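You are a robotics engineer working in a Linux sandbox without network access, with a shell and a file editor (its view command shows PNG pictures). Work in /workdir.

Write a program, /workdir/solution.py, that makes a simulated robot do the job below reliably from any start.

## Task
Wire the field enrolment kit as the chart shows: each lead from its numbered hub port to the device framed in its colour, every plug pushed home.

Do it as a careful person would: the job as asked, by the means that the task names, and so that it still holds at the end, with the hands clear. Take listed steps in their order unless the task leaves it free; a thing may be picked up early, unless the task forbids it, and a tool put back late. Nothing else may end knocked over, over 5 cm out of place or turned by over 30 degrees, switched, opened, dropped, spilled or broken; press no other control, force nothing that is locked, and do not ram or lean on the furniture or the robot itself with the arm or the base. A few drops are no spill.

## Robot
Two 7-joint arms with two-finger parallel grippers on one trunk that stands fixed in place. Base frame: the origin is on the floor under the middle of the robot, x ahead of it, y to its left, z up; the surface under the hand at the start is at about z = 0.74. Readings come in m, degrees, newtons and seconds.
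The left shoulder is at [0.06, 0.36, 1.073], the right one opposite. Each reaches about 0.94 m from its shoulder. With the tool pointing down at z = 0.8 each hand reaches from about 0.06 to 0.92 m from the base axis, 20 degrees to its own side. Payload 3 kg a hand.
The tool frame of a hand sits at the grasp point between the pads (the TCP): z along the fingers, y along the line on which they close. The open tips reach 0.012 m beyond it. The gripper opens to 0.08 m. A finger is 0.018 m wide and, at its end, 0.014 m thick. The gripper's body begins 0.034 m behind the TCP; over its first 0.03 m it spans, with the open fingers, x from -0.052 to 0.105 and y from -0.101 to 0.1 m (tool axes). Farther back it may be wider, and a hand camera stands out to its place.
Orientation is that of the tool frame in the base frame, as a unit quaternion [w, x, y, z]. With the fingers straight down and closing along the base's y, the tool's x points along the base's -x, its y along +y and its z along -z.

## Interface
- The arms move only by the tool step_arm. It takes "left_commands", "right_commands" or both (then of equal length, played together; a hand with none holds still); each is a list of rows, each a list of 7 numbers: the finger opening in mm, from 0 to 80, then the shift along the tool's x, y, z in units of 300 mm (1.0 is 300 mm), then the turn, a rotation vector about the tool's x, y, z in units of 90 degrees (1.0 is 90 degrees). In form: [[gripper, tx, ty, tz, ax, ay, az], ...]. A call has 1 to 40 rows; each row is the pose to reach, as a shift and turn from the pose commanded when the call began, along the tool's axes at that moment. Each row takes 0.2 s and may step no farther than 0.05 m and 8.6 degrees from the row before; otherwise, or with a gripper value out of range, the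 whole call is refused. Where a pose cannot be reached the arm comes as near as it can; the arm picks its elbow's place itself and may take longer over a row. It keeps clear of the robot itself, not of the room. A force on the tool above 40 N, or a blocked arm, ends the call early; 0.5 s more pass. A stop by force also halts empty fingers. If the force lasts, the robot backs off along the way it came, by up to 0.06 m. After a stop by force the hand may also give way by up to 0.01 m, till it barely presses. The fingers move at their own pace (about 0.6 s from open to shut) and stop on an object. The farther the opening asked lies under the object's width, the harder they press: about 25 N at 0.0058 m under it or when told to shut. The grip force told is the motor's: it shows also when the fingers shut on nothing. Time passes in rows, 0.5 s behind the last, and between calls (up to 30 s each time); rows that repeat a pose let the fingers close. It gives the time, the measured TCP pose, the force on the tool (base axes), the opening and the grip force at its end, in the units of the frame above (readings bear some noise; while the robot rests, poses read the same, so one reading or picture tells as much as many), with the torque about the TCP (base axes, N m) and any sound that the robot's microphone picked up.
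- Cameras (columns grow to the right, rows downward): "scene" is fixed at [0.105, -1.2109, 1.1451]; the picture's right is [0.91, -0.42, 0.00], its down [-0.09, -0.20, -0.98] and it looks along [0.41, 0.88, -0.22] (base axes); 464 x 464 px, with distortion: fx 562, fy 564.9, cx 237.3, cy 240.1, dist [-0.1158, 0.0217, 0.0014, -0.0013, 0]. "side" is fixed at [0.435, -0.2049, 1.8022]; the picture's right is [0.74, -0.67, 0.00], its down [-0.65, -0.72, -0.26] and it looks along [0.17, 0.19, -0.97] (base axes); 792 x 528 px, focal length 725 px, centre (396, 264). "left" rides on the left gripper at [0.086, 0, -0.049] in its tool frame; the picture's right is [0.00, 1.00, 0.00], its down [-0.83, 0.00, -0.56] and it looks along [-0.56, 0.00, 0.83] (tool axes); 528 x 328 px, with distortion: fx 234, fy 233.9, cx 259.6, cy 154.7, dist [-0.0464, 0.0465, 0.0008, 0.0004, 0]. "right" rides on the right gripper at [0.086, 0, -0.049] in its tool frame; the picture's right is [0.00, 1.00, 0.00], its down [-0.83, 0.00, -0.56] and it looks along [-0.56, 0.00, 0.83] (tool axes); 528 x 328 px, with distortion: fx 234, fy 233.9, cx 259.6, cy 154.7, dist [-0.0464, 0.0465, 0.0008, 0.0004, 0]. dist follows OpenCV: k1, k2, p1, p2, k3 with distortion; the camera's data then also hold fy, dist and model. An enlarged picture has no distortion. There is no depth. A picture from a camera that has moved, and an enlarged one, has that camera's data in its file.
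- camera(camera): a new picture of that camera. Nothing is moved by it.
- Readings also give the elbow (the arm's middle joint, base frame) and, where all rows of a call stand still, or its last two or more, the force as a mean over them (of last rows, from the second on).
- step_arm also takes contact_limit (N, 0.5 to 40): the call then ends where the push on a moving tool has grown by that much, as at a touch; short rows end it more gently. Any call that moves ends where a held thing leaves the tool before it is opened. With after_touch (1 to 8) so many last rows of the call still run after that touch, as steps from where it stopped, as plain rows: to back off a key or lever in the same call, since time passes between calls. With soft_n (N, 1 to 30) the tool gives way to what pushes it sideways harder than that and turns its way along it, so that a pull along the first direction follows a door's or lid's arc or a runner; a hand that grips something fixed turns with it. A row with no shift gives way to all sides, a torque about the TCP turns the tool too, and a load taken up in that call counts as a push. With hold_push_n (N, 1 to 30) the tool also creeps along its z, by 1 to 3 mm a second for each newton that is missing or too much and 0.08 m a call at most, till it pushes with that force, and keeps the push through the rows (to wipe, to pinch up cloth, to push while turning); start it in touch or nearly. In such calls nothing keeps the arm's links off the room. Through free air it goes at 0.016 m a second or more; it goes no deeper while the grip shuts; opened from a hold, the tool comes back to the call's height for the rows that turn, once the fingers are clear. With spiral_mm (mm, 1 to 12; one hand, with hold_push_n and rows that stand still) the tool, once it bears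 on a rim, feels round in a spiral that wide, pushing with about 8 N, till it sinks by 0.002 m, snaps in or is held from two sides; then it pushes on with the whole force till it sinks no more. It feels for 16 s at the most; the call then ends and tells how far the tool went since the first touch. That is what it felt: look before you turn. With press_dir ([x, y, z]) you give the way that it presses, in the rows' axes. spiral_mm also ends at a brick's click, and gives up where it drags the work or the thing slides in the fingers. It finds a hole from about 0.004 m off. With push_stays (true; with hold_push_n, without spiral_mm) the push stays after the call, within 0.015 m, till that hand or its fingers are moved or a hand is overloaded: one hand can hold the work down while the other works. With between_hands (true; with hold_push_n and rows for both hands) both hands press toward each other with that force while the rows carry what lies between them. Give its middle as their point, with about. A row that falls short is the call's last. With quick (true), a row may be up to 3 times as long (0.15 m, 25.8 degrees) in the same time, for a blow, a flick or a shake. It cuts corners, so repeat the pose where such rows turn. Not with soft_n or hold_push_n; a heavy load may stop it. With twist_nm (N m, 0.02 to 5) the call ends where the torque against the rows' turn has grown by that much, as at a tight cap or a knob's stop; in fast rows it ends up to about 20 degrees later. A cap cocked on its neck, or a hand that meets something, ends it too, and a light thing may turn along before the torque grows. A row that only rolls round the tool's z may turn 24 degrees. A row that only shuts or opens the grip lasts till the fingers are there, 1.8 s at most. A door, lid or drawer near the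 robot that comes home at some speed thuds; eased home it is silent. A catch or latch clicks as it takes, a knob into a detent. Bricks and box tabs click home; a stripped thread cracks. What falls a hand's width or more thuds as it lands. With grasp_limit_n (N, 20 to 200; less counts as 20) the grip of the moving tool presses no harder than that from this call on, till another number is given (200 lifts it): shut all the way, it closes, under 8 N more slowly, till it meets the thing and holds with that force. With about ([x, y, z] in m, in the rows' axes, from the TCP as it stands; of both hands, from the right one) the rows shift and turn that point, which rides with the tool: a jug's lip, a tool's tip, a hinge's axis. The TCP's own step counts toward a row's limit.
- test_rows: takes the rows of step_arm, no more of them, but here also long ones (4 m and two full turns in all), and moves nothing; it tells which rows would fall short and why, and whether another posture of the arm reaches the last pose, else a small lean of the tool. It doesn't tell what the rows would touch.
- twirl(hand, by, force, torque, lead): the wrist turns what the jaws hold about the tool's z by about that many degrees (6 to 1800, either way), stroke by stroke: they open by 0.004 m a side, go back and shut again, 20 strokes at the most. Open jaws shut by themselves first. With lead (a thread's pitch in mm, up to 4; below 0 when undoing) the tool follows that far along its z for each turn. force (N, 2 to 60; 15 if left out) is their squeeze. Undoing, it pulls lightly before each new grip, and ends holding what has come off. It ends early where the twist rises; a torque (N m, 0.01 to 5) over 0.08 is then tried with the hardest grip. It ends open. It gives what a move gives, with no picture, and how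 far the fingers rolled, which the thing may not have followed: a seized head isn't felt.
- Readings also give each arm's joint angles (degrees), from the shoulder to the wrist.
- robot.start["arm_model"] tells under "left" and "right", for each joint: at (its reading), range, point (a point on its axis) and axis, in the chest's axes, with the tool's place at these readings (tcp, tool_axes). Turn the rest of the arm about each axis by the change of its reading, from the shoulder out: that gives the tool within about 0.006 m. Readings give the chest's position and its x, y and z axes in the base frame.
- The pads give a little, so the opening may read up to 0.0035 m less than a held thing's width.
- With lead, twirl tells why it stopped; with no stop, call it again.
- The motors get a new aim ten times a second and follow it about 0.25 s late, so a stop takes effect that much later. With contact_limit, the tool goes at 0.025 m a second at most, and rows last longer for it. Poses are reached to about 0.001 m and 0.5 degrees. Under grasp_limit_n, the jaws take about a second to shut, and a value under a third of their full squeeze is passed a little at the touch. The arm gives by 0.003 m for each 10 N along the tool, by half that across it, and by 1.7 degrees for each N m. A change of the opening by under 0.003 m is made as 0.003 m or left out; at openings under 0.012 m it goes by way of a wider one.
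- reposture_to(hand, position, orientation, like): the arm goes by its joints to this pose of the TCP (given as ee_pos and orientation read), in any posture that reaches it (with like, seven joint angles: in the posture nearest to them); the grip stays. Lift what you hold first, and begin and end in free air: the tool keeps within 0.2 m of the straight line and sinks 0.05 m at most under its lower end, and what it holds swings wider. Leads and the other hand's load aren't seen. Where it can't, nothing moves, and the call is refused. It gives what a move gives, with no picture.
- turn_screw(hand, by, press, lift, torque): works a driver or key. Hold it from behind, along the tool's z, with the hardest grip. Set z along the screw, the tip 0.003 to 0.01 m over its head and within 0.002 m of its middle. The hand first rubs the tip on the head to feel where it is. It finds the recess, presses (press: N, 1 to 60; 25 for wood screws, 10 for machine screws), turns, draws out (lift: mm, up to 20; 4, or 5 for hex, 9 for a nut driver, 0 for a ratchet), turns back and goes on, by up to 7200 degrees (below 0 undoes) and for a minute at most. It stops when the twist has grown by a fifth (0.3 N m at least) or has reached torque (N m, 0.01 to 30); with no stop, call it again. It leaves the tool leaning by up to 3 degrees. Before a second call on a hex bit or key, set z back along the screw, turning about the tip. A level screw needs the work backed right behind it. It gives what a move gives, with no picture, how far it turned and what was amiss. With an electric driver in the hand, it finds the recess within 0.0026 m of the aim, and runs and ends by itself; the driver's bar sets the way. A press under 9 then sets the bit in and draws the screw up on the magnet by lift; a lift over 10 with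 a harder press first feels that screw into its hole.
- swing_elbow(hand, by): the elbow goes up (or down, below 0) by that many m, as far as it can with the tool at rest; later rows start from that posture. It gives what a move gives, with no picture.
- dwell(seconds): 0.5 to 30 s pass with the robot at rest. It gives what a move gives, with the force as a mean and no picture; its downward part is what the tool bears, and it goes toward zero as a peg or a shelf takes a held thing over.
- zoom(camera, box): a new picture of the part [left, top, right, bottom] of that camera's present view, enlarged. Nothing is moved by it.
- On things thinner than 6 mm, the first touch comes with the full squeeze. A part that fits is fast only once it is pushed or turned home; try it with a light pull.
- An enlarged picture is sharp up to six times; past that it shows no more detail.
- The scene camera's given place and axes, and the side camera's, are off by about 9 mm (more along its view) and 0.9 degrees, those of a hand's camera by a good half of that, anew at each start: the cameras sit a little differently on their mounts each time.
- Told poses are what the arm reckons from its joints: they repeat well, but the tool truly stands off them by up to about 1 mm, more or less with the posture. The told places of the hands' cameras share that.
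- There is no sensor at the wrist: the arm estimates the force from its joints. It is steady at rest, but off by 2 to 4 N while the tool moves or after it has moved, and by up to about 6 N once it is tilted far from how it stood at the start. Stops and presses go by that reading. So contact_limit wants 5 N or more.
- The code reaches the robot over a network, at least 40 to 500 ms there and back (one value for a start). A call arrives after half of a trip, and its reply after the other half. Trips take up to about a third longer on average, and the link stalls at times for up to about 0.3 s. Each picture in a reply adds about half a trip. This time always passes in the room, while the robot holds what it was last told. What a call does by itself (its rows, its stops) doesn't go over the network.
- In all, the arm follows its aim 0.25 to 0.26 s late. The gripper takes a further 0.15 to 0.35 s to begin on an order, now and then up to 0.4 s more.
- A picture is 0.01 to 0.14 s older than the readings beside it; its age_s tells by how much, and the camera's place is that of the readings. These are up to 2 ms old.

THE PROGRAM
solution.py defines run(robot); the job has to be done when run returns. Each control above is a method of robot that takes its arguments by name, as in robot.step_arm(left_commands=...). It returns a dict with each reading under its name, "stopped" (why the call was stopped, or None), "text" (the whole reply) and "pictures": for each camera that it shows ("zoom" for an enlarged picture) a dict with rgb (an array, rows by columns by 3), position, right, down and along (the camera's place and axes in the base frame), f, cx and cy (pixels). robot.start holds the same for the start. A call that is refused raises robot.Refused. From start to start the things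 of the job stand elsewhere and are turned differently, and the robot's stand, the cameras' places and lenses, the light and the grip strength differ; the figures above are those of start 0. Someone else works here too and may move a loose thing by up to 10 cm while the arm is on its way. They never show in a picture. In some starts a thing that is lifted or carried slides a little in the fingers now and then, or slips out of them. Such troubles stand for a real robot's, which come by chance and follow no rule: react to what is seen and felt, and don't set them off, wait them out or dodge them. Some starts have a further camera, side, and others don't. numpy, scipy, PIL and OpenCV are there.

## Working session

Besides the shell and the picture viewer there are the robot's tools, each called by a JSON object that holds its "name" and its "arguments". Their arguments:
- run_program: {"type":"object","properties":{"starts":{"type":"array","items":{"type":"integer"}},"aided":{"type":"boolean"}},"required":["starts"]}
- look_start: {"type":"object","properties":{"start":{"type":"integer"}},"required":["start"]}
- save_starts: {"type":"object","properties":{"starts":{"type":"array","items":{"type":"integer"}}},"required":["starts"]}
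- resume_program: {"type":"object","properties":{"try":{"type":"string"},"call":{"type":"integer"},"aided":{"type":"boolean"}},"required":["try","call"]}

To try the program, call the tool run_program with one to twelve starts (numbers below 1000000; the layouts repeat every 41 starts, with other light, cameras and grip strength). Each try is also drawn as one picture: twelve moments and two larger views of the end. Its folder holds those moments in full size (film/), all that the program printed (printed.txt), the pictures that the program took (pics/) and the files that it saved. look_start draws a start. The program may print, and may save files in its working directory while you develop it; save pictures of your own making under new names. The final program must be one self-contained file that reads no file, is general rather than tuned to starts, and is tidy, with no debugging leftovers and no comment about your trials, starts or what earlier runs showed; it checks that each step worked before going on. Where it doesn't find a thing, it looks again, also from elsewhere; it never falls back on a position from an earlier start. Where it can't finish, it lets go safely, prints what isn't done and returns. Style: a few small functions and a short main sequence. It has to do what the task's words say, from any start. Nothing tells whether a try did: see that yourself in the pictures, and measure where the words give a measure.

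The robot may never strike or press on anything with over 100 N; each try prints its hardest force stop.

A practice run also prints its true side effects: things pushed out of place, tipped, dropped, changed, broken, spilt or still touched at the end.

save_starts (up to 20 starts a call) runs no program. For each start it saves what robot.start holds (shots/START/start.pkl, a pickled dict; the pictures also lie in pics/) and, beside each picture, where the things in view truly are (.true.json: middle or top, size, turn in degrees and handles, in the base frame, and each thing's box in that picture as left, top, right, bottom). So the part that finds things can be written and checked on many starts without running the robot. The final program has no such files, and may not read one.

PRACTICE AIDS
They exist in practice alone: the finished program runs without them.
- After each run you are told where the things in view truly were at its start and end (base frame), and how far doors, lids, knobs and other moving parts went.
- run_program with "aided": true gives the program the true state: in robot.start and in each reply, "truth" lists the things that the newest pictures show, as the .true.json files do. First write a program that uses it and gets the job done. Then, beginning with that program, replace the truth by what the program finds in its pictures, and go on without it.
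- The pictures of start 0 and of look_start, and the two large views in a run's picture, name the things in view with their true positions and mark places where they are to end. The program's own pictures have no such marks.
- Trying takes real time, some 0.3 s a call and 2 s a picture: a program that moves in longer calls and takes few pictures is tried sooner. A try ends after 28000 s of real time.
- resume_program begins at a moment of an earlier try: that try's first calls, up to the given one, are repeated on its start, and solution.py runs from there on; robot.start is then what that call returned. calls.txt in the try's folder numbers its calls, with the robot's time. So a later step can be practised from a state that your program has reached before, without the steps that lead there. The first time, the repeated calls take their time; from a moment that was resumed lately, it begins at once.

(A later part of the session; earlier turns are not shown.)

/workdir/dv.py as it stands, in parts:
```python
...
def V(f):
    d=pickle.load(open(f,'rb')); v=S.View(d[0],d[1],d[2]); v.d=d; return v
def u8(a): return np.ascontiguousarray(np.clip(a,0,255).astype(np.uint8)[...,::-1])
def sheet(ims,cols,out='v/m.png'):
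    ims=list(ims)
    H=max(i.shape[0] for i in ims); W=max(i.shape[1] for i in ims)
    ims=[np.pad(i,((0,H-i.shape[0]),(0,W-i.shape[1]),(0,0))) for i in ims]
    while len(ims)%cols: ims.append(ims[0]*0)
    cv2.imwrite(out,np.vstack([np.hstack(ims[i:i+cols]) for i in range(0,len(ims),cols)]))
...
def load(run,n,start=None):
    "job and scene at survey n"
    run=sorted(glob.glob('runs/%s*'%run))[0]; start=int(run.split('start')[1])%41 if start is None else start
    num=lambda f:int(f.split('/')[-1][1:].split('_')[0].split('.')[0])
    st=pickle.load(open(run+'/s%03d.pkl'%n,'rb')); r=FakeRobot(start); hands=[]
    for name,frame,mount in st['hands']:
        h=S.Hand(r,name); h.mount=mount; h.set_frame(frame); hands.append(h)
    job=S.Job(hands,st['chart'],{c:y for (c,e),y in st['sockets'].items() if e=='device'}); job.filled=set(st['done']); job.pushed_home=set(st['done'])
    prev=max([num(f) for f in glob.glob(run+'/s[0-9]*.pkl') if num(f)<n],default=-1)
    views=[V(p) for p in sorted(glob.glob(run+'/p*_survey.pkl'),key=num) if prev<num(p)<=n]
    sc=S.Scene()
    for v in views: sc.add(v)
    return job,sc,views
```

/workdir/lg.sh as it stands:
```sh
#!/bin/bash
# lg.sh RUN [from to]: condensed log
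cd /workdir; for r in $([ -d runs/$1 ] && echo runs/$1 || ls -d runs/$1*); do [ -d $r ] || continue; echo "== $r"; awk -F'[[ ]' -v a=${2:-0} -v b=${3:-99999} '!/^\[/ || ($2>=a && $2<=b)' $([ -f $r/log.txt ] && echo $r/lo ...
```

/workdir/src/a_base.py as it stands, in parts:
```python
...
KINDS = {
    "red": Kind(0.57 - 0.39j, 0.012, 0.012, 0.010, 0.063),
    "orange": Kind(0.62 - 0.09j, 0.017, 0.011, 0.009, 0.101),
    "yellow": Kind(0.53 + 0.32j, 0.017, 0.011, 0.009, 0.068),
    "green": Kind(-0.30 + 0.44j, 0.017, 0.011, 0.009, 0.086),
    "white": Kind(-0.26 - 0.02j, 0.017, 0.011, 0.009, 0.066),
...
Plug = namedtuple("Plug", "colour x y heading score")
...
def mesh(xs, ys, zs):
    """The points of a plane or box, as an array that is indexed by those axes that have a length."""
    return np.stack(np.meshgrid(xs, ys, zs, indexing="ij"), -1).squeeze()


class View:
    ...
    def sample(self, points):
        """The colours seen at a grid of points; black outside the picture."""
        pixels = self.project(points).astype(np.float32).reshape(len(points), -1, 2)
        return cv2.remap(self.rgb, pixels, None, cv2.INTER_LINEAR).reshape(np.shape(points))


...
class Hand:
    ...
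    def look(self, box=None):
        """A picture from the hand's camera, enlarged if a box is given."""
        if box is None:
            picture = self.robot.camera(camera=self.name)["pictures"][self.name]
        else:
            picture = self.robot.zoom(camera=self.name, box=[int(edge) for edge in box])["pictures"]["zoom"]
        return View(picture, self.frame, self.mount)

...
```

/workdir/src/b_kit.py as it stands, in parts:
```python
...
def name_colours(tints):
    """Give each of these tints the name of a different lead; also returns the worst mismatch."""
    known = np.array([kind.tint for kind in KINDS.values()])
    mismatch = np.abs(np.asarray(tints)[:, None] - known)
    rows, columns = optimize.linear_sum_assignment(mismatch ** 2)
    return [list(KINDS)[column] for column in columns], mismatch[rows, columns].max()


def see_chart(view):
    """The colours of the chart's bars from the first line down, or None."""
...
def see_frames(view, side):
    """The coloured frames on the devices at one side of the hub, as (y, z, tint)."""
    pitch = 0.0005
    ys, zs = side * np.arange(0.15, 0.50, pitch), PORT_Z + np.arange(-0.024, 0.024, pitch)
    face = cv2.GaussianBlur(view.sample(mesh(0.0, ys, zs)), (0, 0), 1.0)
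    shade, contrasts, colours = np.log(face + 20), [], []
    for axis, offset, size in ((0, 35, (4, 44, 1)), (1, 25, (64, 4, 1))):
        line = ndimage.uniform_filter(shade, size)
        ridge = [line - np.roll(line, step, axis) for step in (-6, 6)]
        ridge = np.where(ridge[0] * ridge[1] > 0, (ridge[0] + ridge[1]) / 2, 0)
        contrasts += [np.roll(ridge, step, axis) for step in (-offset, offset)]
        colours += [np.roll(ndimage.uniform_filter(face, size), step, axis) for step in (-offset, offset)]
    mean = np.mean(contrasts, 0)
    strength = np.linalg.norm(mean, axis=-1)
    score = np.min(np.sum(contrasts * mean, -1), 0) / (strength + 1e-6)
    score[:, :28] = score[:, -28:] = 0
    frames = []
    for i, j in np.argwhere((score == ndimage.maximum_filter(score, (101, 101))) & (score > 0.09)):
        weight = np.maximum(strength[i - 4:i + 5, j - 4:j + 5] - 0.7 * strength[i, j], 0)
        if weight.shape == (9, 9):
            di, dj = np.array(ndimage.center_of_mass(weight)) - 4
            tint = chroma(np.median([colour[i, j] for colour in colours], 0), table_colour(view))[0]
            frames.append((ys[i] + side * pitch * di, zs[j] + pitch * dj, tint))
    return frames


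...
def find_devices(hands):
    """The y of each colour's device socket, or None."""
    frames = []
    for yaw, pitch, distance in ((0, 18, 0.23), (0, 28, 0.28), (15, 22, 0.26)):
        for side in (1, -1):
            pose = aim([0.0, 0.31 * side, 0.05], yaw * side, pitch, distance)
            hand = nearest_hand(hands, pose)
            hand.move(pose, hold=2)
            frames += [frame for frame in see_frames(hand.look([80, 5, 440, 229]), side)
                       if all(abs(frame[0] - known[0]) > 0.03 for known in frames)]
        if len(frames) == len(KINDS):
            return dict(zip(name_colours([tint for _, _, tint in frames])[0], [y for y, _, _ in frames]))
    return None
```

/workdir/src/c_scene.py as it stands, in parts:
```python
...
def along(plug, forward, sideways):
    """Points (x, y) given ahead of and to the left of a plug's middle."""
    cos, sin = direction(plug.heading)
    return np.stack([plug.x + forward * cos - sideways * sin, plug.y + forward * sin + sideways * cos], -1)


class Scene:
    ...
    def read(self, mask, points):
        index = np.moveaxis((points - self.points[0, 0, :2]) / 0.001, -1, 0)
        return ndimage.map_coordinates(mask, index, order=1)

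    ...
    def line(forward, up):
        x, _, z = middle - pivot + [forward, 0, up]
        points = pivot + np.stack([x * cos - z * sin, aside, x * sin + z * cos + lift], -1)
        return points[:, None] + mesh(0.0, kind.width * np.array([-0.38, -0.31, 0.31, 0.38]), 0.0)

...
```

View /workdir/v/m.png

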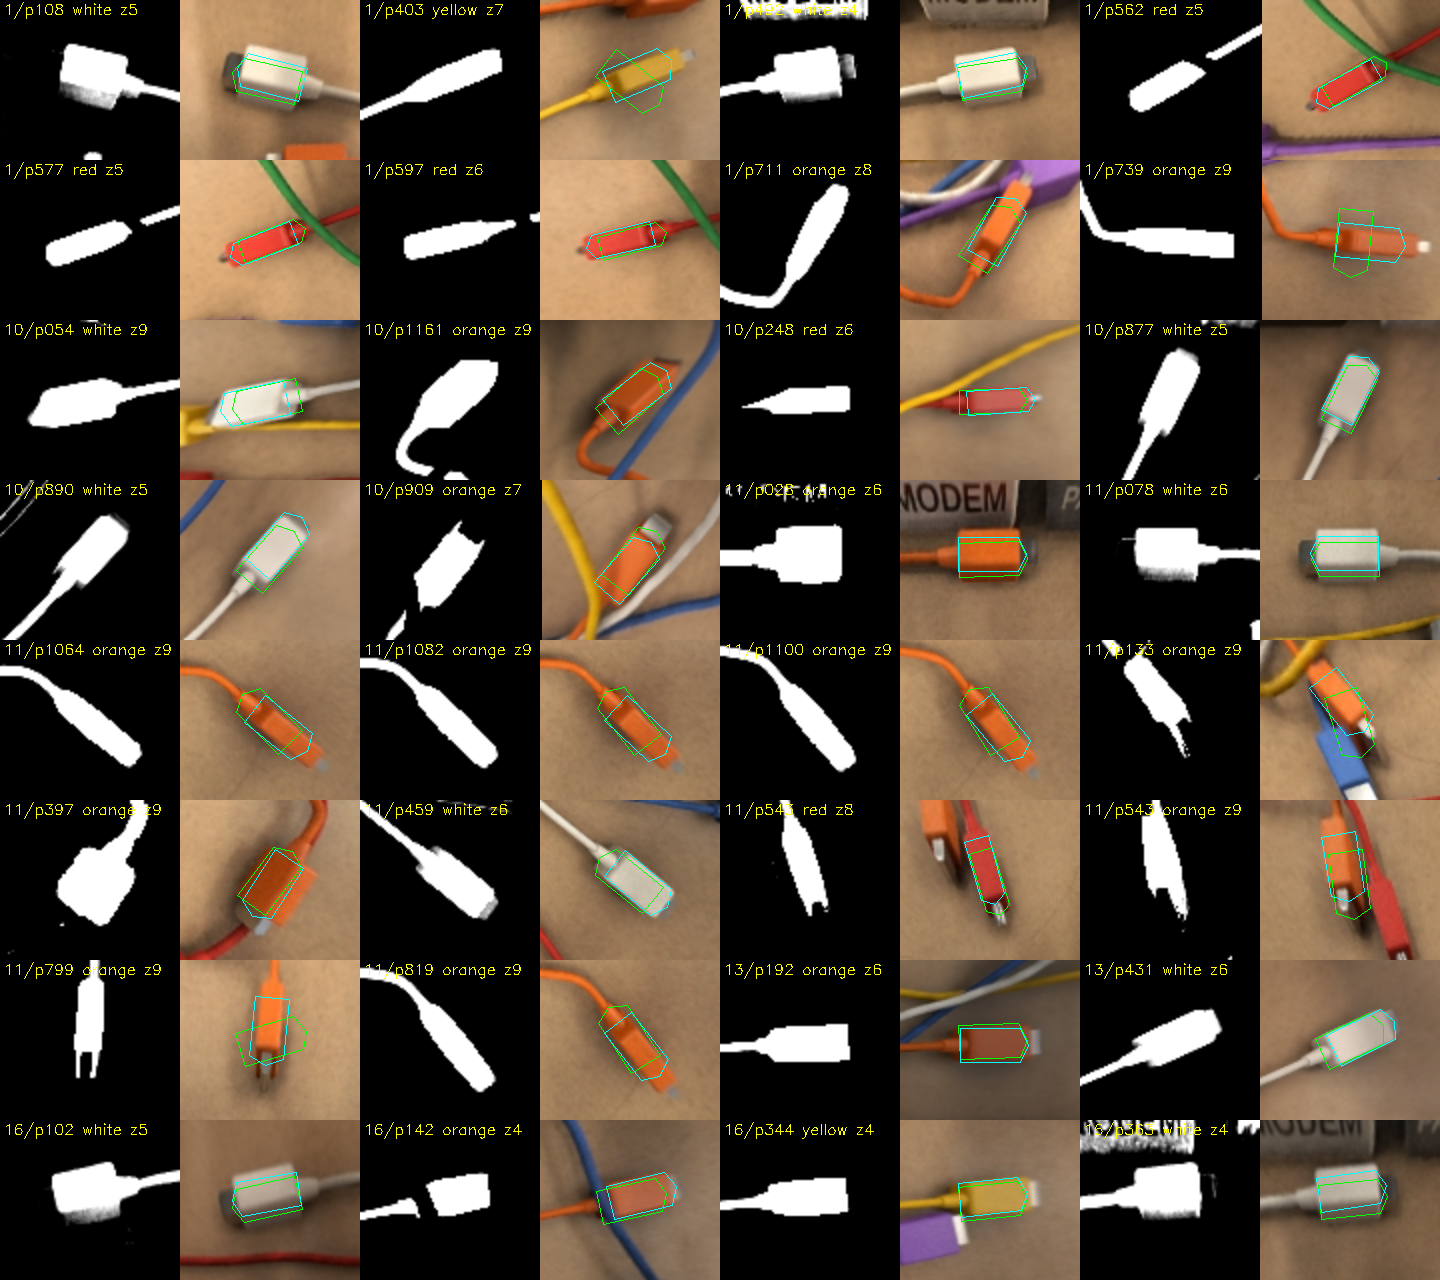

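```bash
cd /workdir && W=200 ./lg.sh 024_start11 375 456 | head -70; W=200 ./lg.sh 024_start11 797 856
```

```text
== runs/024_start11
[375 1304] survey -> 8: whi(-131 -297 -137 0.96) ora(-162 -22 -172 0.80) ^ora8
[375 1304] handle ora(-162 -22 -172 0.80) device l (-170.9 -23.6 17.8 8 14 0) b-9 s180 c1.47 
[377 1309] look_closely -> l (-150.5 -17.7 17.8 13 14 0) b6 s0 c0.11
[379 1317] l to (-150.5 -17.7 17.8 13 14 0) at (-150.7 -17.2 18.5 13 14.1 0) F [-1. 0. 3.] op 22.4 
[380 1326] l to (-150.6 -17.5 18.1) at (-150.8 -17.5 18.4 13 14.1 0) F [-1. 1. 2.] op 10.4 
[380 1326] pick -> ok
[380 1326] lay_down ora(-162 -22 -172 0.80)
[380 1326] free_spot -> ('(-241.4 -369.6 18.4 -115.4 14.1 0)', True)
[381 1462] l to (-241.4 -369.6 48.4 -115.4 14.1 0) at (-206.4 -235.5 48.4 -67.7 13.7 0) F [-0. 3. 1.] op 10.4 STOP
[382 1478] l to (-206.4 -235.5 18.4) at (-206.1 -235.7 18.8 -68 14.1 0.1) F [1. 5. 2.] op 10.4 
[386 1522] l to (-186 -227.2 16.8) at (-185.7 -227.7 16.8 -68.1 14.1 0.1) F [-1. -0. 1.] op 46.2 
[387 1534] l to (-185.9 -227.4 16.8) at (-185.9 -227.5 17.4 -68 14.2 0.1) F [-0. 0. 1.] op 5 
[387 1534] roll_flat -> 0.005
[391 1556] unwind left J[96,20,-72,159,86,28,-123] J[17,-34,-2,160,-2,54,17]
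[395 1563] survey -> 8: ora(-200 -204 148 0.76) red(-250 -151 121 0.91) pur(-262 -193 -85 1.00) ^ora8
[395 1564] handle ora(-200 -204 148 0.76) device l (-195.2 -197.1 20.5 -122 25 -0) b0 s90 c0.91 
[397 1569] look_closely -> l (-197.2 -200.1 20.5 -122 25 -0) b0 s90 c1.48
[399 1575] l to (-197.2 -200.1 20.5 -122 25 -0) at (-197.2 -199.6 27.2 -122.1 24.9 -0.1) F [-1. 0. 1.] op 37.2 STOP
[400 1579] l to (-197.2 -199.6 27.2) at (-197.1 -200.6 27.8 -122.1 25 -0.1) F [-1. -0. 1.] op 28.6 
[400 1579] pick -> ok
[400 1579] lay_down ora(-200 -204 148 0.76)
[400 1579] free_spot -> ('(-154.6 -238.5 27.8 -170 25 0)', False)
[401 1606] l to (-154.6 -238.5 57.8 -170 25 0) at (-154.5 -239 58.1 -169.9 25.3 -0) F [-0. -1. 0.] op 28.6 
[402 1618] l to (-154.6 -238.7 27.8) at (-153.7 -237.9 31 -169.8 25.3 -0.1) F [ 0. -0. 5.] op 28.6 STOP
[408 1635] survey -> 8: ora(-166 -246 160 0.92) red(-248 -148 131 0.92) ^ora9
[408 1635] handle ora(-166 -246 160 0.92) device l (-162.8 -237.7 20.5 -110 25 -0) b0 s90 c1.22 
[410 1640] look_closely -> l (-165.6 -241.1 20.5 -111 25 -0) b0 s90 c1.27
[412 1645] l to (-165.6 -241.1 20.5 -111 25 -0) at (-165 -241.2 27.1 -111.1 24.9 -0.2) F [-1. -0. 0.] op 37.2 STOP
[413 1647] l to (-165 -241.2 27.1) at (-165 -241.3 27 -111.1 24.9 -0.2) F [-1. -1. 0.] op 28.6 
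[413 1647] pick -> ok
[413 1647] lay_down ora(-166 -246 160 0.92)
[413 1648] free_spot -> ('(-162.8 -237.7 27 -110 24.9 0)', False)
[414 1656] l to (-162.8 -237.7 57 -110 24.9 0) at (-163.1 -237.7 56.8 -110 25 0.5) F [-1. -0. 1.] op 28.6 
[415 1664] l to (-162.9 -237.7 27) at (-163.2 -237.6 27.2 -110 25 0.5) F [-1. -1. 2.] op 28.6 STOP
[421 1677] survey -> 8: ^ora9
[421 1677] handle ora(-165 -245 162 0.90) device l (-167.6 -252.8 20.5 72 25 0) b0 s-90 c1.24 
[423 1684] look_closely -> l (-169.2 -247 20.5 70 25 0) b0 s-90 c1.24
[425 1689] l to (-169.2 -247 20.5 70 25 0) at (-169.3 -246.6 27.5 70.2 24.9 0.3) F [-1. -1. 4.] op 37.5 STOP
[426 1693] l to (-169.3 -246.6 27.5) at (-169.4 -246.7 27.4 70.3 25 -0.2) F [-1. -1. 2.] op 28.6 
[426 1693] pick -> ok
[426 1693] lay_down ora(-165 -245 162 0.90)
[426 1693] free_spot -> ('(-162.4 -181.5 27.4 10 25 0)', False)
[427 1716] l to (-162.4 -181.5 57.4 10 25 0) at (-162.5 -181.9 56.8 9.9 25.3 -0.1) F [1. 1. 1.] op 28.6 
[428 1722] l to (-162.4 -181.6 27.4) at (-162.3 -182 27.5 10 25.3 -0.1) F [-1. 1. 3.] op 28.6 
[432 1735] unwind left J[118,68,-73,162,119,45,-46] J[5,-36,3,163,2,53,5]
[436 1743] survey -> 8: whi(-124 -294 -125 0.90) ora(-201 -191 134 0.86) ^ora9
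[436 1743] handle ora(-201 -191 134 0.86) device l (-199.2 -192.8 17.8 -46 14 -0) b3 s180 c1.40 
[438 1748] look_closely -> l (-194.8 -196.1 17.8 -44 14 -0) b3 s180 c1.48
[440 1752] l to (-194.8 -196.1 17.8 -44 14 -0) at (-194.2 -196 17.9 -43.7 14.1 -0.2) F [-0. 1. 2.] op 22.4 
[441 1758] l to (-194.6 -196 17.9) at (-194.2 -196 17.9 -44 14.1 -0.3) F [-0. 1. 2.] op 10.6 
[441 1758] pick -> ok
[441 1758] lay_down ora(-201 -191 134 0.86)
[441 1758] free_spot -> ('(-242.7 -372.3 17.9 64.6 14.1 0)', True)
[442 1820] l to (-242.7 -372.3 47.9 64.6 14.1 0) at (-223.5 -300.4 47.5 22.5 14.6 0.8) F [ 0. -0. 1.] op 10.4 STOP
[443 1829] l to (-223.5 -300.4 17.9) at (-222.7 -299.6 32.8 22.4 14.6 0.8) F [0. 1. 1.] op 10.4 STOP
[447 1850] l to (-231.1 -279.2 16.9) at (-231.2 -279.8 17.1 22.4 14.6 0.8) F [-1. 1. 2.] op 46.2 
[448 1863] l to (-231.2 -279.4 17) at (-231.3 -279.7 17.1 22.4 14.6 0.8) F [-1. 1. 1.] op 16.8 
[448 1863] roll_flat -> 0.0168
[451 1873] > left hand out of reach, approached as far as the arm can: row 4 (row 4: joint 5, 6 at its end (1 is at the shoulder); short by 0.022 m and 5 degrees
[452 1874] > left hand out of reach, approached as far as the arm can: row 2 (row 2: joint 5, 6 at its end (1 is at the shoulder); short by 0.033 m and 5 degrees
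[453 1877] unwind left J[-2,7,32,138,164,-33,-121] J[-13,-26,46,169,28,29,22]
== runs/024_start11
[797 2739] survey -> 3: ^ora8
[797 2739] handle ora(-217 -259 176 0.84) device l (-226 -258.4 14.8 -4 14 -0) b-9 s180 c1.18 
[799 2744] look_closely -> l (-221.6 -258.2 14.8 -5 14 -0) b-9 s180 c1.36
[801 2746] l to (-221.6 -258.2 14.8 -5 14 -0) at (-221.4 -258.1 14.7 -5 14 0) F [-0. 1. 2.] op 21.8 
[802 2749] l to (-221.6 -258.2 14.8) at (-221.4 -258.2 14.8 -5 14 0) F [-1. 1. 2.] op 10.4 
[802 2749] pick -> ok
[802 2749] lay_down ora(-217 -259 176 0.84)
[802 2749] free_spot -> ('(-247.9 -383.1 14.8 64.6 14 0)', True)
[803 2803] l to (-247.9 -383.1 44.8 64.6 14 0) at (-248 -382.8 44.8 64.4 14.1 -0.2) F [1. 2. 1.] op 10.4 
[804 2811] l to (-247.9 -383 14.8) at (-247.7 -382.5 15 64.9 14.2 -0.2) F [1. 1. 3.] op 10.4 
[808 2820] l to (-267.7 -373.4 16.8) at (-268 -373.3 16.5 64.9 14.2 -0.2) F [ 1. -0. 2.] op 46.2 
[809 2822] l to (-267.9 -373.3 16.7) at (-268 -373.2 16.5 64.9 14.2 -0.2) F [ 1. -0. 2.] op 0 
[809 2822] roll_flat -> 0.0
[813 2827] unwind left J[-41,-43,106,157,59,36,75] J[37,-31,6,159,4,53,39]
[817 2834] survey -> 3: ora(-228 -330 -142 0.91) ^ora8
[817 2834] handle ora(-228 -330 -142 0.91) device l (-220.1 -323.8 14.8 -142 14 -0) b10 s0 c0.07 
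[819 2839] look_closely -> l (-224.5 -326.2 14.8 -142 14 -0) b10 s0 c0.07
[821 2841] l to (-224.5 -326.2 14.8 -142 14 -0) at (-224.6 -325.6 14.8 -142.2 13.7 -0.1) F [ 0. -1. 1.] op 22.1 
[822 2844] l to (-224.5 -325.9 14.8) at (-224.6 -325.6 14.8 -142.1 13.9 0.5) F [ 0. -1. 1.] op 10.4 
[822 2844] pick -> ok
[822 2844] lay_down ora(-228 -330 -142 0.91)
[822 2844] free_spot -> ('(-204.4 -380.7 14.8 -110.9 13.9 0)', True)
[823 2859] l to (-204.4 -380.7 44.8 -110.9 13.9 0) at (-203.8 -380.3 44.6 -110.8 14.3 0.2) F [-1. 1. 1.] op 10.4 
[824 2865] l to (-204.2 -380.5 14.8) at (-203.8 -380.6 14.9 -111 14.3 0.1) F [1. 1. 1.] op 10.4 
[828 2874] l to (-183.5 -388.4 16.8) at (-183.5 -388.6 17.1 -111 14.3 0.2) F [-0. 0. 2.] op 46.2 
[829 2875] l to (-183.5 -388.5 17) at (-184 -389.1 17.1 -111 14.3 0.2) F [-0. 0. 2.] op 0 
[829 2875] roll_flat -> 0.0
[835 2886] survey -> 3: ora(-197 -346 -136 0.92) ^ora8
[835 2886] handle ora(-197 -346 -136 0.92) device l (-192.3 -341.5 15.6 -136 24 -0) b7 s0 c0.07 
[837 2889] unwind left J[24,17,-72,117,6,67,-51] J[-17,-3,-33,131,-2,51,-49]
[839 2895] look_closely -> l (-197 -344.8 15.6 -136 24 -0) b7 s0 c0.07
[841 2898] l to (-197 -344.8 15.6 -136 24 -0) at (-196.5 -345.3 15.9 -136 24 0) F [1. 1. 3.] op 21.8 
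[842 2902] l to (-196.8 -345 15.7) at (-196.5 -345.3 16 -136 24 0) F [1. 0. 3.] op 10.1 
[842 2902] pick -> ok
[842 2902] lay_down ora(-197 -346 -136 0.92)
[842 2902] free_spot -> ('(-241 -368.7 16 -115.4 24 0)', True)
[843 2919] l to (-241 -368.7 46 -115.4 24 0) at (-240.9 -368.5 46.6 -115.5 24.2 0) F [ 1. -1. -0.] op 10.1 
[844 2926] l to (-241 -368.6 16) at (-240.6 -368.2 16.8 -115.6 24.2 0) F [-0. -1. 1.] op 10.1 STOP
[848 2935] l to (-220.8 -377.7 17.6) at (-220.6 -378.2 17.4 -115.6 24.2 0) F [-0. 1. 2.] op 46.2 
[849 2937] l to (-220.7 -377.9 17.6) at (-220.5 -378.1 17.6 -115.2 24.2 -0) F [-0. 1. 2.] op 0 
[849 2937] roll_flat -> 0.0
[855 2948] survey -> 3: ora(-231 -339 -140 0.92) ^ora8
[855 2948] handle ora(-231 -339 -140 0.92) device l (-222.6 -331.6 15.6 -140 24 -0) b11 s0 c0.13 
```

```bash
cd /workdir && python3 sm.py 024 | grep -v " pur(" | cut -c1-120 | tail -n +331; cat sv.py; cat runs/024_start4/log.txt | cut -c1-200
```

```text
   643 whi(-57 -357 -79) dev r b0 s90 c0.83  lay
   656 whi(-118 -361 -74) dev r b6 s0 c-0.03  h-1.2/1 IN
   682 gre(-254 77 128) dev r b6 s0 c-0.02  h0.8/-3 h1.3/-3 FAIL lay
   721 gre(-115 285 80) dev l b6 s0 c0.12  lay(side) rolled0.0
   750 gre(-165 443 73) dev l b10 s0 c0.07  h0.0/0 IN
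   775 red(-201 293 69) dev l b6 s0 c-0.01  h0.0/0 IN
   857 whi(-172 -452 -62) dev r b10 s0 c0.05  reach NOLOOK
   898 whi(-172 -447 -62) dev r b7 s0 c0.06  reach NOLOOK
   939 whi(-171 -436 -63) dev r b11 s0 c0.11  reach NOLOOK
   980 whi(-176 -429 -69) dev r b9 s0 c0.22  reach NOLOOK
   1064 ora(-104 337 92) dev r b6 s0 c0.01  h-3.2/3 h-0.2/-2 FAIL lay
   1114 ora(-138 318 69) dev l b6 s0 c0.02  h1.0/-2 IN
   1147 reseat ('white', 'device')
== runs/024_start39 78 attempts; real 3505 s
   38 whi(-31 304 89) hub l b0 s-90 c0.84  lay reach
   51 whi(-213 306 103) hub l b6 s0 c-0.01  h0.0/1 IN
   74 yel(-64 -171 -104) dev r b0 s90 c0.85 ASIDE lay
   88 blu(-88 272 89) hub l b0 s-90 c1.22  lay reach
   103 blu(-213 271 97) hub r b6 s0 c0.02  h-0.2/-2 IN
   127 yel(-107 357 95) hub l b6 s0 c0.02  h0.5/2 IN
   149 ora(-121 -272 -87) hub r b0 s90 c0.88  lay
   162 ora(-154 -286 -90) hub l b6 s0 c-0.02  NOLOOK
   172 ora(-154 -286 -89) hub r b6 s0 c-0.01  NOLOOK
   178 ora(-154 -286 -90) hub l b7 s0 c0.07  NOLOOK
   186 ora(-154 -286 -89) hub l b10 s0 c0.08  NOLOOK
   196 ora(-154 -286 -89) hub r b10 s0 c0.09  NOLOOK
   274 red(-234 -370 -93) hub l b6 s0 c-0.01  h0.5/0 IN
   296 gre(-286 -303 -86) hub l b6 s0 c-0.04  h0.3/0 IN
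   318 ora(-123 256 91) dev l b6 s0 c0.03  h0.8/0 h0.3/0 IN
   343 whi(-31 -222 -6) dev r b6 s0 c-0.02 ASIDE lay
   356 yel(-172 -211 -144) dev r b60 s180 c1.44  lay
   370 yel(-124 -185 -134) dev r b0 s-90 c0.88  lay
   384 yel(-260 -145 -145) dev l b6 s0 c-0.01  h0.5/-1 IN
   406 whi(-118 -348 -32) dev r b10 s0 c0.05  h-3.0/2 h-1.2/3 IN
   433 gre(-302 262 59) dev l b6 s0 c-0.03  h0.0/0 IN
   454 blu(-93 -259 -106) dev r b0 s90 c3.76  lay
   467 blu(-114 -341 -100) dev r b6 s0 c0.07  NOLOOK
   473 blu(-114 -341 -100) dev r b10 s0 c0.15  NOLOOK
   479 blu(-114 -341 -100) dev r b7 s0 c0.17  NOLOOK
   485 blu(-114 -341 -100) dev r b11 s0 c0.22  NOLOOK
   491 blu(-114 -341 -100) dev r b9 s0 c0.31  NOLOOK
   497 red(-178 223 38) dev l b6 s0 c0.26  FORCE FAIL lay
   511 red(-122 312 32) dev l b7 s0 c0.21  h-0.5/-9 h-0.2/2 IN
   616 ora(-153 -286 -98) hub r b7 s0 c0.33  NOLOOK
   624 ora(-153 -286 -98) hub l b11 s0 c0.36  NOLOOK
   636 ora(-153 -286 -97) hub r b11 s0 c0.37  NOLOOK
   642 ora(-153 -286 -98) hub l b9 s0 c0.46  NOLOOK
   652 ora(-153 -286 -98) hub l b6 s0 c0.57  NOLOOK
   662 ora(-153 -286 -98) hub r b6 s0 c0.58  NOLOOK
   740 blu(-114 -341 -100) dev r b6 s0 c0.40  h-0.2/0 IN
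   834 ora(-153 -286 -93) hub r b9 s0 c0.48  NOLOOK
   842 ora(-153 -287 -95) hub l b7 s0 c0.65  NOLOOK
   852 ora(-153 -286 -94) hub l b10 s0 c0.65  MISS
   865 ora(-170 -285 -93) hub l b10 s0 c0.49  NOLOOK
   873 ora(-170 -285 -93) hub r b7 s0 c0.49  NOLOOK
   879 ora(-169 -285 -94) hub r b10 s0 c0.52  NOLOOK
== runs/024_start4 0 attempts; real 83 s
== runs/024_start5 47 attempts; real 3613 s
   41 whi(-104 273 88) hub l b6 s0 c0.02  h-0.2/0 IN
   61 ora(-97 -344 -85) hub r b0 s90 c0.91  lay
   74 ora(-135 -347 -94) hub l b7 s0 c0.14  NOLOOK
   82 ora(-135 -347 -93) hub l b11 s0 c0.19  NOLOOK
   90 ora(-135 -347 -93) hub l b9 s0 c0.25  NOLOOK
   100 ora(-135 -347 -93) hub l b7 s0 c0.49  NOLOOK
   108 ora(-135 -347 -93) hub l b11 s0 c0.54  NOLOOK
   116 blu(-57 344 90) hub l b0 s-90 c1.86  lay
   129 blu(-118 347 97) hub l b6 s0 c0.05  h-0.7/0 IN
   150 yel(-148 285 91) hub l b6 s0 c-0.02  h0.0/0 IN
   171 red(-186 -199 -86) hub l b6 s0 c0.23  NOLOOK
   179 red(-187 -199 -86) hub l b7 s0 c0.33  NOLOOK
   189 red(-187 -199 -86) hub l b10 s0 c0.34  NOLOOK
   197 red(-187 -199 -86) hub l b11 s0 c0.40  NOLOOK
   205 red(-187 -199 -85) hub l b9 s0 c0.48  NOLOOK
   215 red(-186 -199 -86) hub l b6 s0 c0.58  NOLOOK
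   223 gre(-238 -353 -92) hub l b6 s0 c-0.01  h0.0/-1 IN
   309 blu(-27 -188 -107) dev r b0 s90 c1.43 ASIDE lay
   322 yel(-143 -292 -97) dev r b6 s0 c0.19  h5.0/-5 h0.8/4 FAIL lay
   351 yel(-231 -290 -95) dev l b7 s0 c0.10  h-1.5/-9 h-0.5/2 FAIL lay
   387 yel(-178 -329 -70) dev r b10 s0 c0.08  h1.5/-3 IN
   410 whi(-92 -294 -25) dev r b6 s0 c-0.03  h0.3/0 IN
   430 gre(-255 219 77) dev l b6 s0 c0.14  h-0.5/0 IN
   454 blu(-280 -218 -145) dev l b6 s0 c0.94  lay
   473 blu(-244 -296 -114) dev l b7 s0 c1.04  lay
   494 blu(-215 -313 -103) dev l b10 s0 c1.07  lay
   513 blu(-253 -313 -113) dev l b11 s0 c1.10  lay
   529 blu(-225 -344 -103) dev r b6 s0 c0.03  h1.5/-1 IN
   554 red(-199 347 87) dev l b6 s0 c0.21  h-0.2/5 IN
   612 ora(-134 -357 -68) hub l b9 s0 c0.59  NOLOOK
   620 ora(-134 -357 -70) hub l b7 s0 c0.80  h6.5/-5 h0.3/11 FAIL lay
   644 ora(-33 131 67) dev l b0 s-90 c0.95  lay
   658 ora(-115 166 78) dev l b6 s0 c0.02  h0.3/-1 h0.5/0 IN
   686 ora(-178 -274 -109) hub l b10 s0 c0.09  h-0.2/2 IN
   706 red(-242 -89 -111) hub l b7 s0 c0.41  h-2.5/-9 h0.0/-1 FAIL lay
   740 red(-150 -111 -94) hub l b10 s0 c0.43  h1.0/-7 IN
#!/usr/bin/env python3
"""sv.py run cols scale [numbers...] : rectified surveys with detections"""
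import sys
from dv import *
run=sorted(glob.glob('runs/%s*'%sys.argv[1]))[0]; cols=int(sys.argv[2]); sc=float(sys.argv[3])
ss=sorted(glob.glob(run+'/s[0-9]*.pkl'),key=lambda f:int(f.split('/s')[-1][:-4])); ps=sorted(glob.glob(run+'/p*_survey.pkl'))
num=lambda f:int(f.split('/')[-1][1:].split('_')[0].split('.')[0])
want=[int(a) for a in sys.argv[4:]]
ims=[]; prev=-1
r=.001/sc; xs=np.arange(.05,-.35,-r); ys=np.arange(.56,-.56,-r); P=S.mesh(xs,ys,.0055)
for f in ss:
    n=num(f); mine=[p for p in ps if prev<num(p)<=n][:2]; prev=n
    if want and n not in want: continue
    im=np.zeros(P.shape,np.float32); best=np.full(P.shape[:2],9.)
    for p in mine:
        v=V(p); t=v.sample(P); d=np.where(t.sum(2)>0,np.linalg.norm(P-v.origin,axis=-1),9); m=d<best; im[m]=t[m]; best=np.minimum(best,d)
    im=u8(im*min(1.6,150/np.median(im[...,1]))); st=pickle.load(open(f,'rb'))
    for p in st['plugs']:
        p=S.Plug(*p); a,b=S.along(p,0,0),S.along(p,.03,0)
        q=lambda a:(int((.56-a[1])/r),int((.05-a[0])/r))
        cv2.line(im,q(a),q(b),(0,0,0),1); cv2.circle(im,q(a),2,(0,0,0),-1)
    cv2.putText(im,str(n),(3,14),0,.5,(0,255,255),1); ims.append(im)
sheet(ims,cols)
[11 t=15 r=17] calibrate -> ('left', True, array([ 0.7845, -0.0002,  0.7398,  0.0029]), array([-0.0057,  0.0037,  0.0096,  0.0505, -0.3617,  0.2451]))
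[22 t=34 r=37] calibrate -> ('right', True, array([0.7843, 0.0003, 0.7401, 0.0098]), array([-0.0066, -0.001 , -0.0014, -0.3391,  0.0627, -0.0006]))
[24 t=36 r=41] read_chart -> ['red', 'orange', 'white', 'green', 'yellow', 'purple', 'blue']
[42 t=78 r=81] find_devices -> None
[43 t=81 r=83] DONE None
```

```bash
cd /workdir && cat > t_dev.py <<'P'
from dv import *
import sys
ims=[]
for f in sorted(glob.glob('runs/%s/p*_find_devices.pkl'%sys.argv[1])):
    v=V(f); side=np.sign(v.origin[1]); fr=S.see_frames(v,side)
    print(f[5:],[(round(y*1e3,1),round(z*1e3,1),np.round(t,2)) for y,z,t in fr])
    ims.append(cv2.resize(u8(v.rgb),(720,448)))
sheet(ims[:4],2)
P
python3 t_dev.py 024_start4; python3 t_dev.py '02[04]_start*' | awk '{print $1, gsub(/np.complex/,"")}' | tr '\n' ' '; python3 t_dev.py 024_start4 >/dev/null
```

```text
024_start4/p027_find_devices.pkl [(np.float64(197.1), np.float64(40.3), np.complex64(0.35-0.11j)), (np.float64(278.0), np.float64(40.2), np.complex64(-0.2+0.4j)), (np.float64(359.8), np.float64(40.3), np.complex64(0.73-0.38j))]
024_start4/p030_find_devices.pkl [(np.float64(-198.0), np.float64(40.7), np.complex64(0.34+0.13j)), (np.float64(-277.8), np.float64(40.6), np.complex64(-0.2-0.03j)), (np.float64(-304.1), np.float64(44.0), np.complex64(-0.12-0.03j)), (np.float64(-357.6), np.float64(40.6), np.complex64(-0.58-0.15j)), (np.float64(-437.4), np.float64(40.6), np.complex64(-0.45-0.36j))]
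024_start4/p033_find_devices.pkl [(np.float64(197.1), np.float64(40.1), np.complex64(0.32-0.11j)), (np.float64(278.1), np.float64(40.1), np.complex64(-0.19+0.35j)), (np.float64(360.0), np.float64(40.2), np.complex64(0.68-0.36j))]
024_start4/p036_find_devices.pkl [(np.float64(-198.1), np.float64(40.5), np.complex64(0.32+0.11j)), (np.float64(-278.0), np.float64(40.4), np.complex64(-0.2-0.04j)), (np.float64(-357.9), np.float64(40.4), np.complex64(-0.54-0.14j)), (np.float64(-437.9), np.float64(40.5), np.complex64(-0.43-0.36j))]
024_start4/p039_find_devices.pkl [(np.float64(197.0), np.float64(40.5), np.complex64(0.4-0.1j)), (np.float64(277.8), np.float64(40.5), np.complex64(-0.17+0.35j)), (np.float64(359.6), np.float64(40.5), np.complex64(0.63-0.34j))]
024_start4/p042_find_devices.pkl [(np.float64(-197.9), np.float64(41.0), np.complex64(0.42+0.15j)), (np.float64(-277.6), np.float64(40.8), np.complex64(-0.2-0.04j)), (np.float64(-357.4), np.float64(40.7), np.complex64(-0.51-0.14j)), (np.float64(-437.2), np.float64(40.7), np.complex64(-0.41-0.33j))]
020_start10/p027_find_devices.pkl 3 020_start10/p030_find_devices.pkl 4 020_start11/p016_find_devices.pkl 3 020_start11/p018_find_devices.pkl 4 020_start13/p027_find_devices.pkl 3 020_start13/p030_find_devices.pkl 4 020_start16/p027_find_devices.pkl 3 020_start16/p030_find_devices.pkl 4 020_start3/p027_find_devices.pkl 3 020_start3/p030_find_devices.pkl 4 020_start4/p027_find_devices.pkl 3 020_start4/p030_find_devices.pkl 4 024_start1/p027_find_devices.pkl 3 024_start1/p030_find_devices.pkl 4 024_start10/p027_find_devices.pkl 3 024_start10/p030_find_devices.pkl 4 024_start11/p016_find_devices.pkl 3 024_start11/p018_find_devices.pkl 4 024_start13/p027_find_devices.pkl 3 024_start13/p030_find_devices.pkl 4 024_start16/p027_find_devices.pkl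 3 024_start16/p030_find_devices.pkl 4 024_start25/p027_find_devices.pkl 3 024_start25/p030_find_devices.pkl 4 024_start28/p027_find_devices.pkl 3 024_start28/p030_find_devices.pkl 4 024_start3/p027_find_devices.pkl 3 024_start3/p030_find_devices.pkl 4 024_start37/p027_find_devices.pkl 3 024_start37/p030_find_devices.pkl 4 024_start39/p027_find_devices.pkl 3 024_start39/p030_find_devices.pkl 4 024_start4/p027_find_devices.pkl 3 024_start4/p030_find_devices.pkl 5 024_start4/p033_find_devices.pkl 3 024_start4/p036_find_devices.pkl 4 024_start4/p039_find_devices.pkl 3 024_start4/p042_find_devices.pkl 4 024_start5/p027_find_devices.pkl 3 024_start5/p030_find_devices.pkl 4 
```

View /workdir/v/m.png

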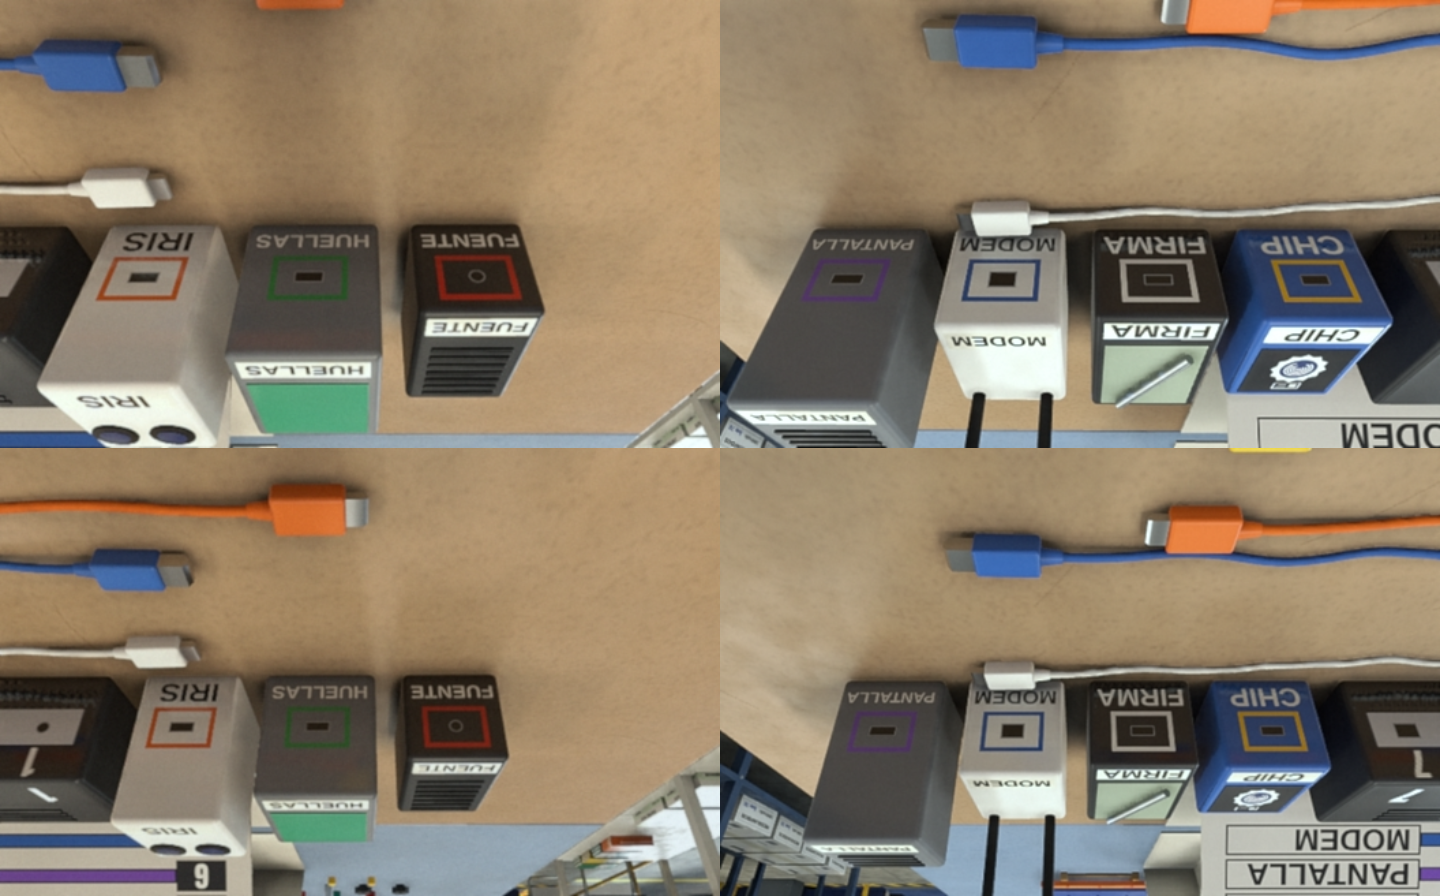

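```bash
cd /workdir && python3 - <<'P'
s=open('src/b_kit.py').read()
s=s.replace('as (y, z, tint)."""','as (score, y, tint)."""')
s=s.replace("""            di, dj = np.array(ndimage.center_of_mass(weight)) - 4
""","")
s=s.replace("frames.append((ys[i] + side * pitch * di, zs[j] + pitch * dj, tint))","frames.append((score[i, j], ys[i] + side * pitch * (ndimage.center_of_mass(weight)[0] - 4), tint))")
a=s.index("            frames += [frame for frame in see_frames")
s=s[:a]+'''            frames += see_frames(hand.look([80, 5, 440, 229]), side)
        found = {}
        for _, y, tint in sorted(frames, key=lambda frame: -frame[0]):
            if len(found) < len(KINDS) and all(abs(y - known) > 0.06 for known in found):
                found[y] = tint
        names, mismatch = name_colours(list(found.values()))
        if len(found) == len(KINDS) and mismatch < 0.5:
            return dict(zip(names, found))
    return None
'''
s=s.replace("mismatch[rows, columns].max()","mismatch[rows, columns].max(initial=0)")
open('src/b_kit.py','w').write(s)
P
./b.sh; python3 - <<'P'
from dv import *
for r in sorted(glob.glob('runs/02[04]_start*')):
    frames=[]
    for f in sorted(glob.glob(r+'/p*_find_devices.pkl'))[:2]:
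        v=V(f); frames+=S.see_frames(v,np.sign(v.origin[1]))
    found={}
    for s,y,t in sorted(frames,key=lambda f:-f[0]):
        if all(abs(y-k)>.06 for k in found): found[y]=t
    n,m=S.name_colours(list(found.values())); print(r,np.round(sorted(f[0] for f in frames)[:3],2),round(m,2),[(a[:3],round(y*1e3)) for a,y in sorted(zip(n,found))])
    print('   ',[S.see_chart(V(f)) for f in glob.glob(r+'/p*_read_chart.pkl')]==[['red', 'orange', 'white', 'green', 'yellow', 'purple', 'blue']],end='')
P
cat > ends.py <<'P'
"last survey of each start of a batch"
import sys
from dv import *
num=lambda f:int(f.split('/')[-1][1:].split('_')[0].split('.')[0])
r=.001/float(sys.argv[1]); xs=np.arange(.04,-.34,-r); ys=np.arange(.56,-.56,-r); P=S.mesh(xs,ys,.0055); ims=[]
items=[]
for a in sys.argv[2:]:
    run,_,n=a.partition(':'); items+=[(x,n) for x in (glob.glob('runs/'+run) or sorted(glob.glob('runs/%s*'%run)))]
for run,n in items:
    ss=sorted(map(num,glob.glob(run+'/s[0-9]*.pkl')))
    if not ss: continue
    n=max(k for k in ss if k<=int(n)) if n else ss[-1]; prev=max([k for k in ss if k<n],default=-1)
    im=np.zeros(P.shape,np.float32); best=np.full(P.shape[:2],9.)
    for p in [p for p in sorted(glob.glob(run+'/p*_survey.pkl'),key=num) if prev<num(p)<=n][:2]:
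        v=V(p); t=v.sample(P); d=np.where(t.sum(2)>0,np.linalg.norm(P-v.origin,axis=-1),9); m=d<best; im[m]=t[m]; best=np.minimum(best,d)
    im=u8(im*min(1.6,150/np.median(im[...,1])))
    for p in pickle.load(open(run+'/s%03d.pkl'%n,'rb'))['plugs']:
        p=S.Plug(*p); q=lambda a:(int((.56-a[1])/r),int((.04-a[0])/r)); a,b=S.along(p,0,0),S.along(p,.03,0)
        cv2.line(im,q(a),q(b),(0,0,0),1); cv2.circle(im,q(a),2,(0,0,0),-1)
    cv2.putText(im,run[5:]+':%d'%n,(3,14),0,.5,(0,255,255),1); ims.append(im)
sheet(ims,2)
P
python3 ends.py .7 024_start1 024_start10 024_start25 024_start37:857 024_start37 024_start39:467 024_start28 024_start16
```

```text
runs/020_start10 [0.22 0.34 0.5 ] 0.28 [('blu', -357), ('gre', 278), ('ora', 197), ('pur', -437), ('red', 360), ('whi', -278), ('yel', -198)]
    Trueruns/020_start11 [0.24 0.37 0.61] 0.26 [('blu', -358), ('gre', 279), ('ora', 198), ('pur', -438), ('red', 361), ('whi', -278), ('yel', -198)]
    Trueruns/020_start13 [0.23 0.31 0.57] 0.23 [('blu', -357), ('gre', 279), ('ora', 198), ('pur', -437), ('red', 360), ('whi', -277), ('yel', -197)]
    Trueruns/020_start16 [0.21 0.32 0.58] 0.3 [('blu', -358), ('gre', 278), ('ora', 197), ('pur', -437), ('red', 360), ('whi', -278), ('yel', -198)]
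    Trueruns/020_start3 [0.24 0.32 0.54] 0.25 [('blu', -357), ('gre', 278), ('ora', 198), ('pur', -437), ('red', 360), ('whi', -277), ('yel', -197)]
    Trueruns/020_start4 [0.21 0.31 0.51] 0.3 [('blu', -358), ('gre', 278), ('ora', 197), ('pur', -438), ('red', 360), ('whi', -278), ('yel', -198)]
    Trueruns/024_start1 [0.25 0.38 0.63] 0.19 [('blu', -357), ('gre', 278), ('ora', 198), ('pur', -437), ('red', 360), ('whi', -277), ('yel', -197)]
    Trueruns/024_start10 [0.23 0.33 0.51] 0.3 [('blu', -357), ('gre', 278), ('ora', 197), ('pur', -437), ('red', 360), ('whi', -278), ('yel', -198)]
    Trueruns/024_start11 [0.24 0.38 0.6 ] 0.23 [('blu', -358), ('gre', 279), ('ora', 198), ('pur', -438), ('red', 361), ('whi', -278), ('yel', -198)]
    Trueruns/024_start13 [0.24 0.32 0.55] 0.24 [('blu', -357), ('gre', 279), ('ora', 198), ('pur', -437), ('red', 360), ('whi', -277), ('yel', -198)]
    Trueruns/024_start16 [0.2  0.31 0.57] 0.32 [('blu', -358), ('gre', 278), ('ora', 197), ('pur', -437), ('red', 360), ('whi', -278), ('yel', -198)]
    Trueruns/024_start25 [0.21 0.27 0.53] 0.27 [('blu', -358), ('gre', 278), ('ora', 197), ('pur', -438), ('red', 360), ('whi', -278), ('yel', -198)]
    Trueruns/024_start28 [0.22 0.3  0.47] 0.35 [('blu', -357), ('gre', 278), ('ora', 197), ('pur', -437), ('red', 360), ('whi', -277), ('yel', -197)]
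    Trueruns/024_start3 [0.23 0.31 0.55] 0.24 [('blu', -357), ('gre', 279), ('ora', 198), ('pur', -437), ('red', 360), ('whi', -277), ('yel', -198)]
    Trueruns/024_start37 [0.24 0.37 0.55] 0.23 [('blu', -357), ('gre', 278), ('ora', 197), ('pur', -437), ('red', 360), ('whi', -277), ('yel', -197)]
    Trueruns/024_start39 [0.19 0.34 0.57] 0.41 [('blu', -357), ('gre', 278), ('ora', 197), ('pur', -437), ('red', 360), ('whi', -277), ('yel', -198)]
    Trueruns/024_start4 [0.09 0.22 0.3 ] 0.27 [('blu', -358), ('gre', 278), ('ora', 197), ('pur', -437), ('red', 360), ('whi', -278), ('yel', -198)]
    Trueruns/024_start5 [0.19 0.31 0.51] 0.37 [('blu', -357), ('gre', 279), ('ora', 198), ('pur', -437), ('red', 360), ('whi', -277), ('yel', -197)]
    True
```

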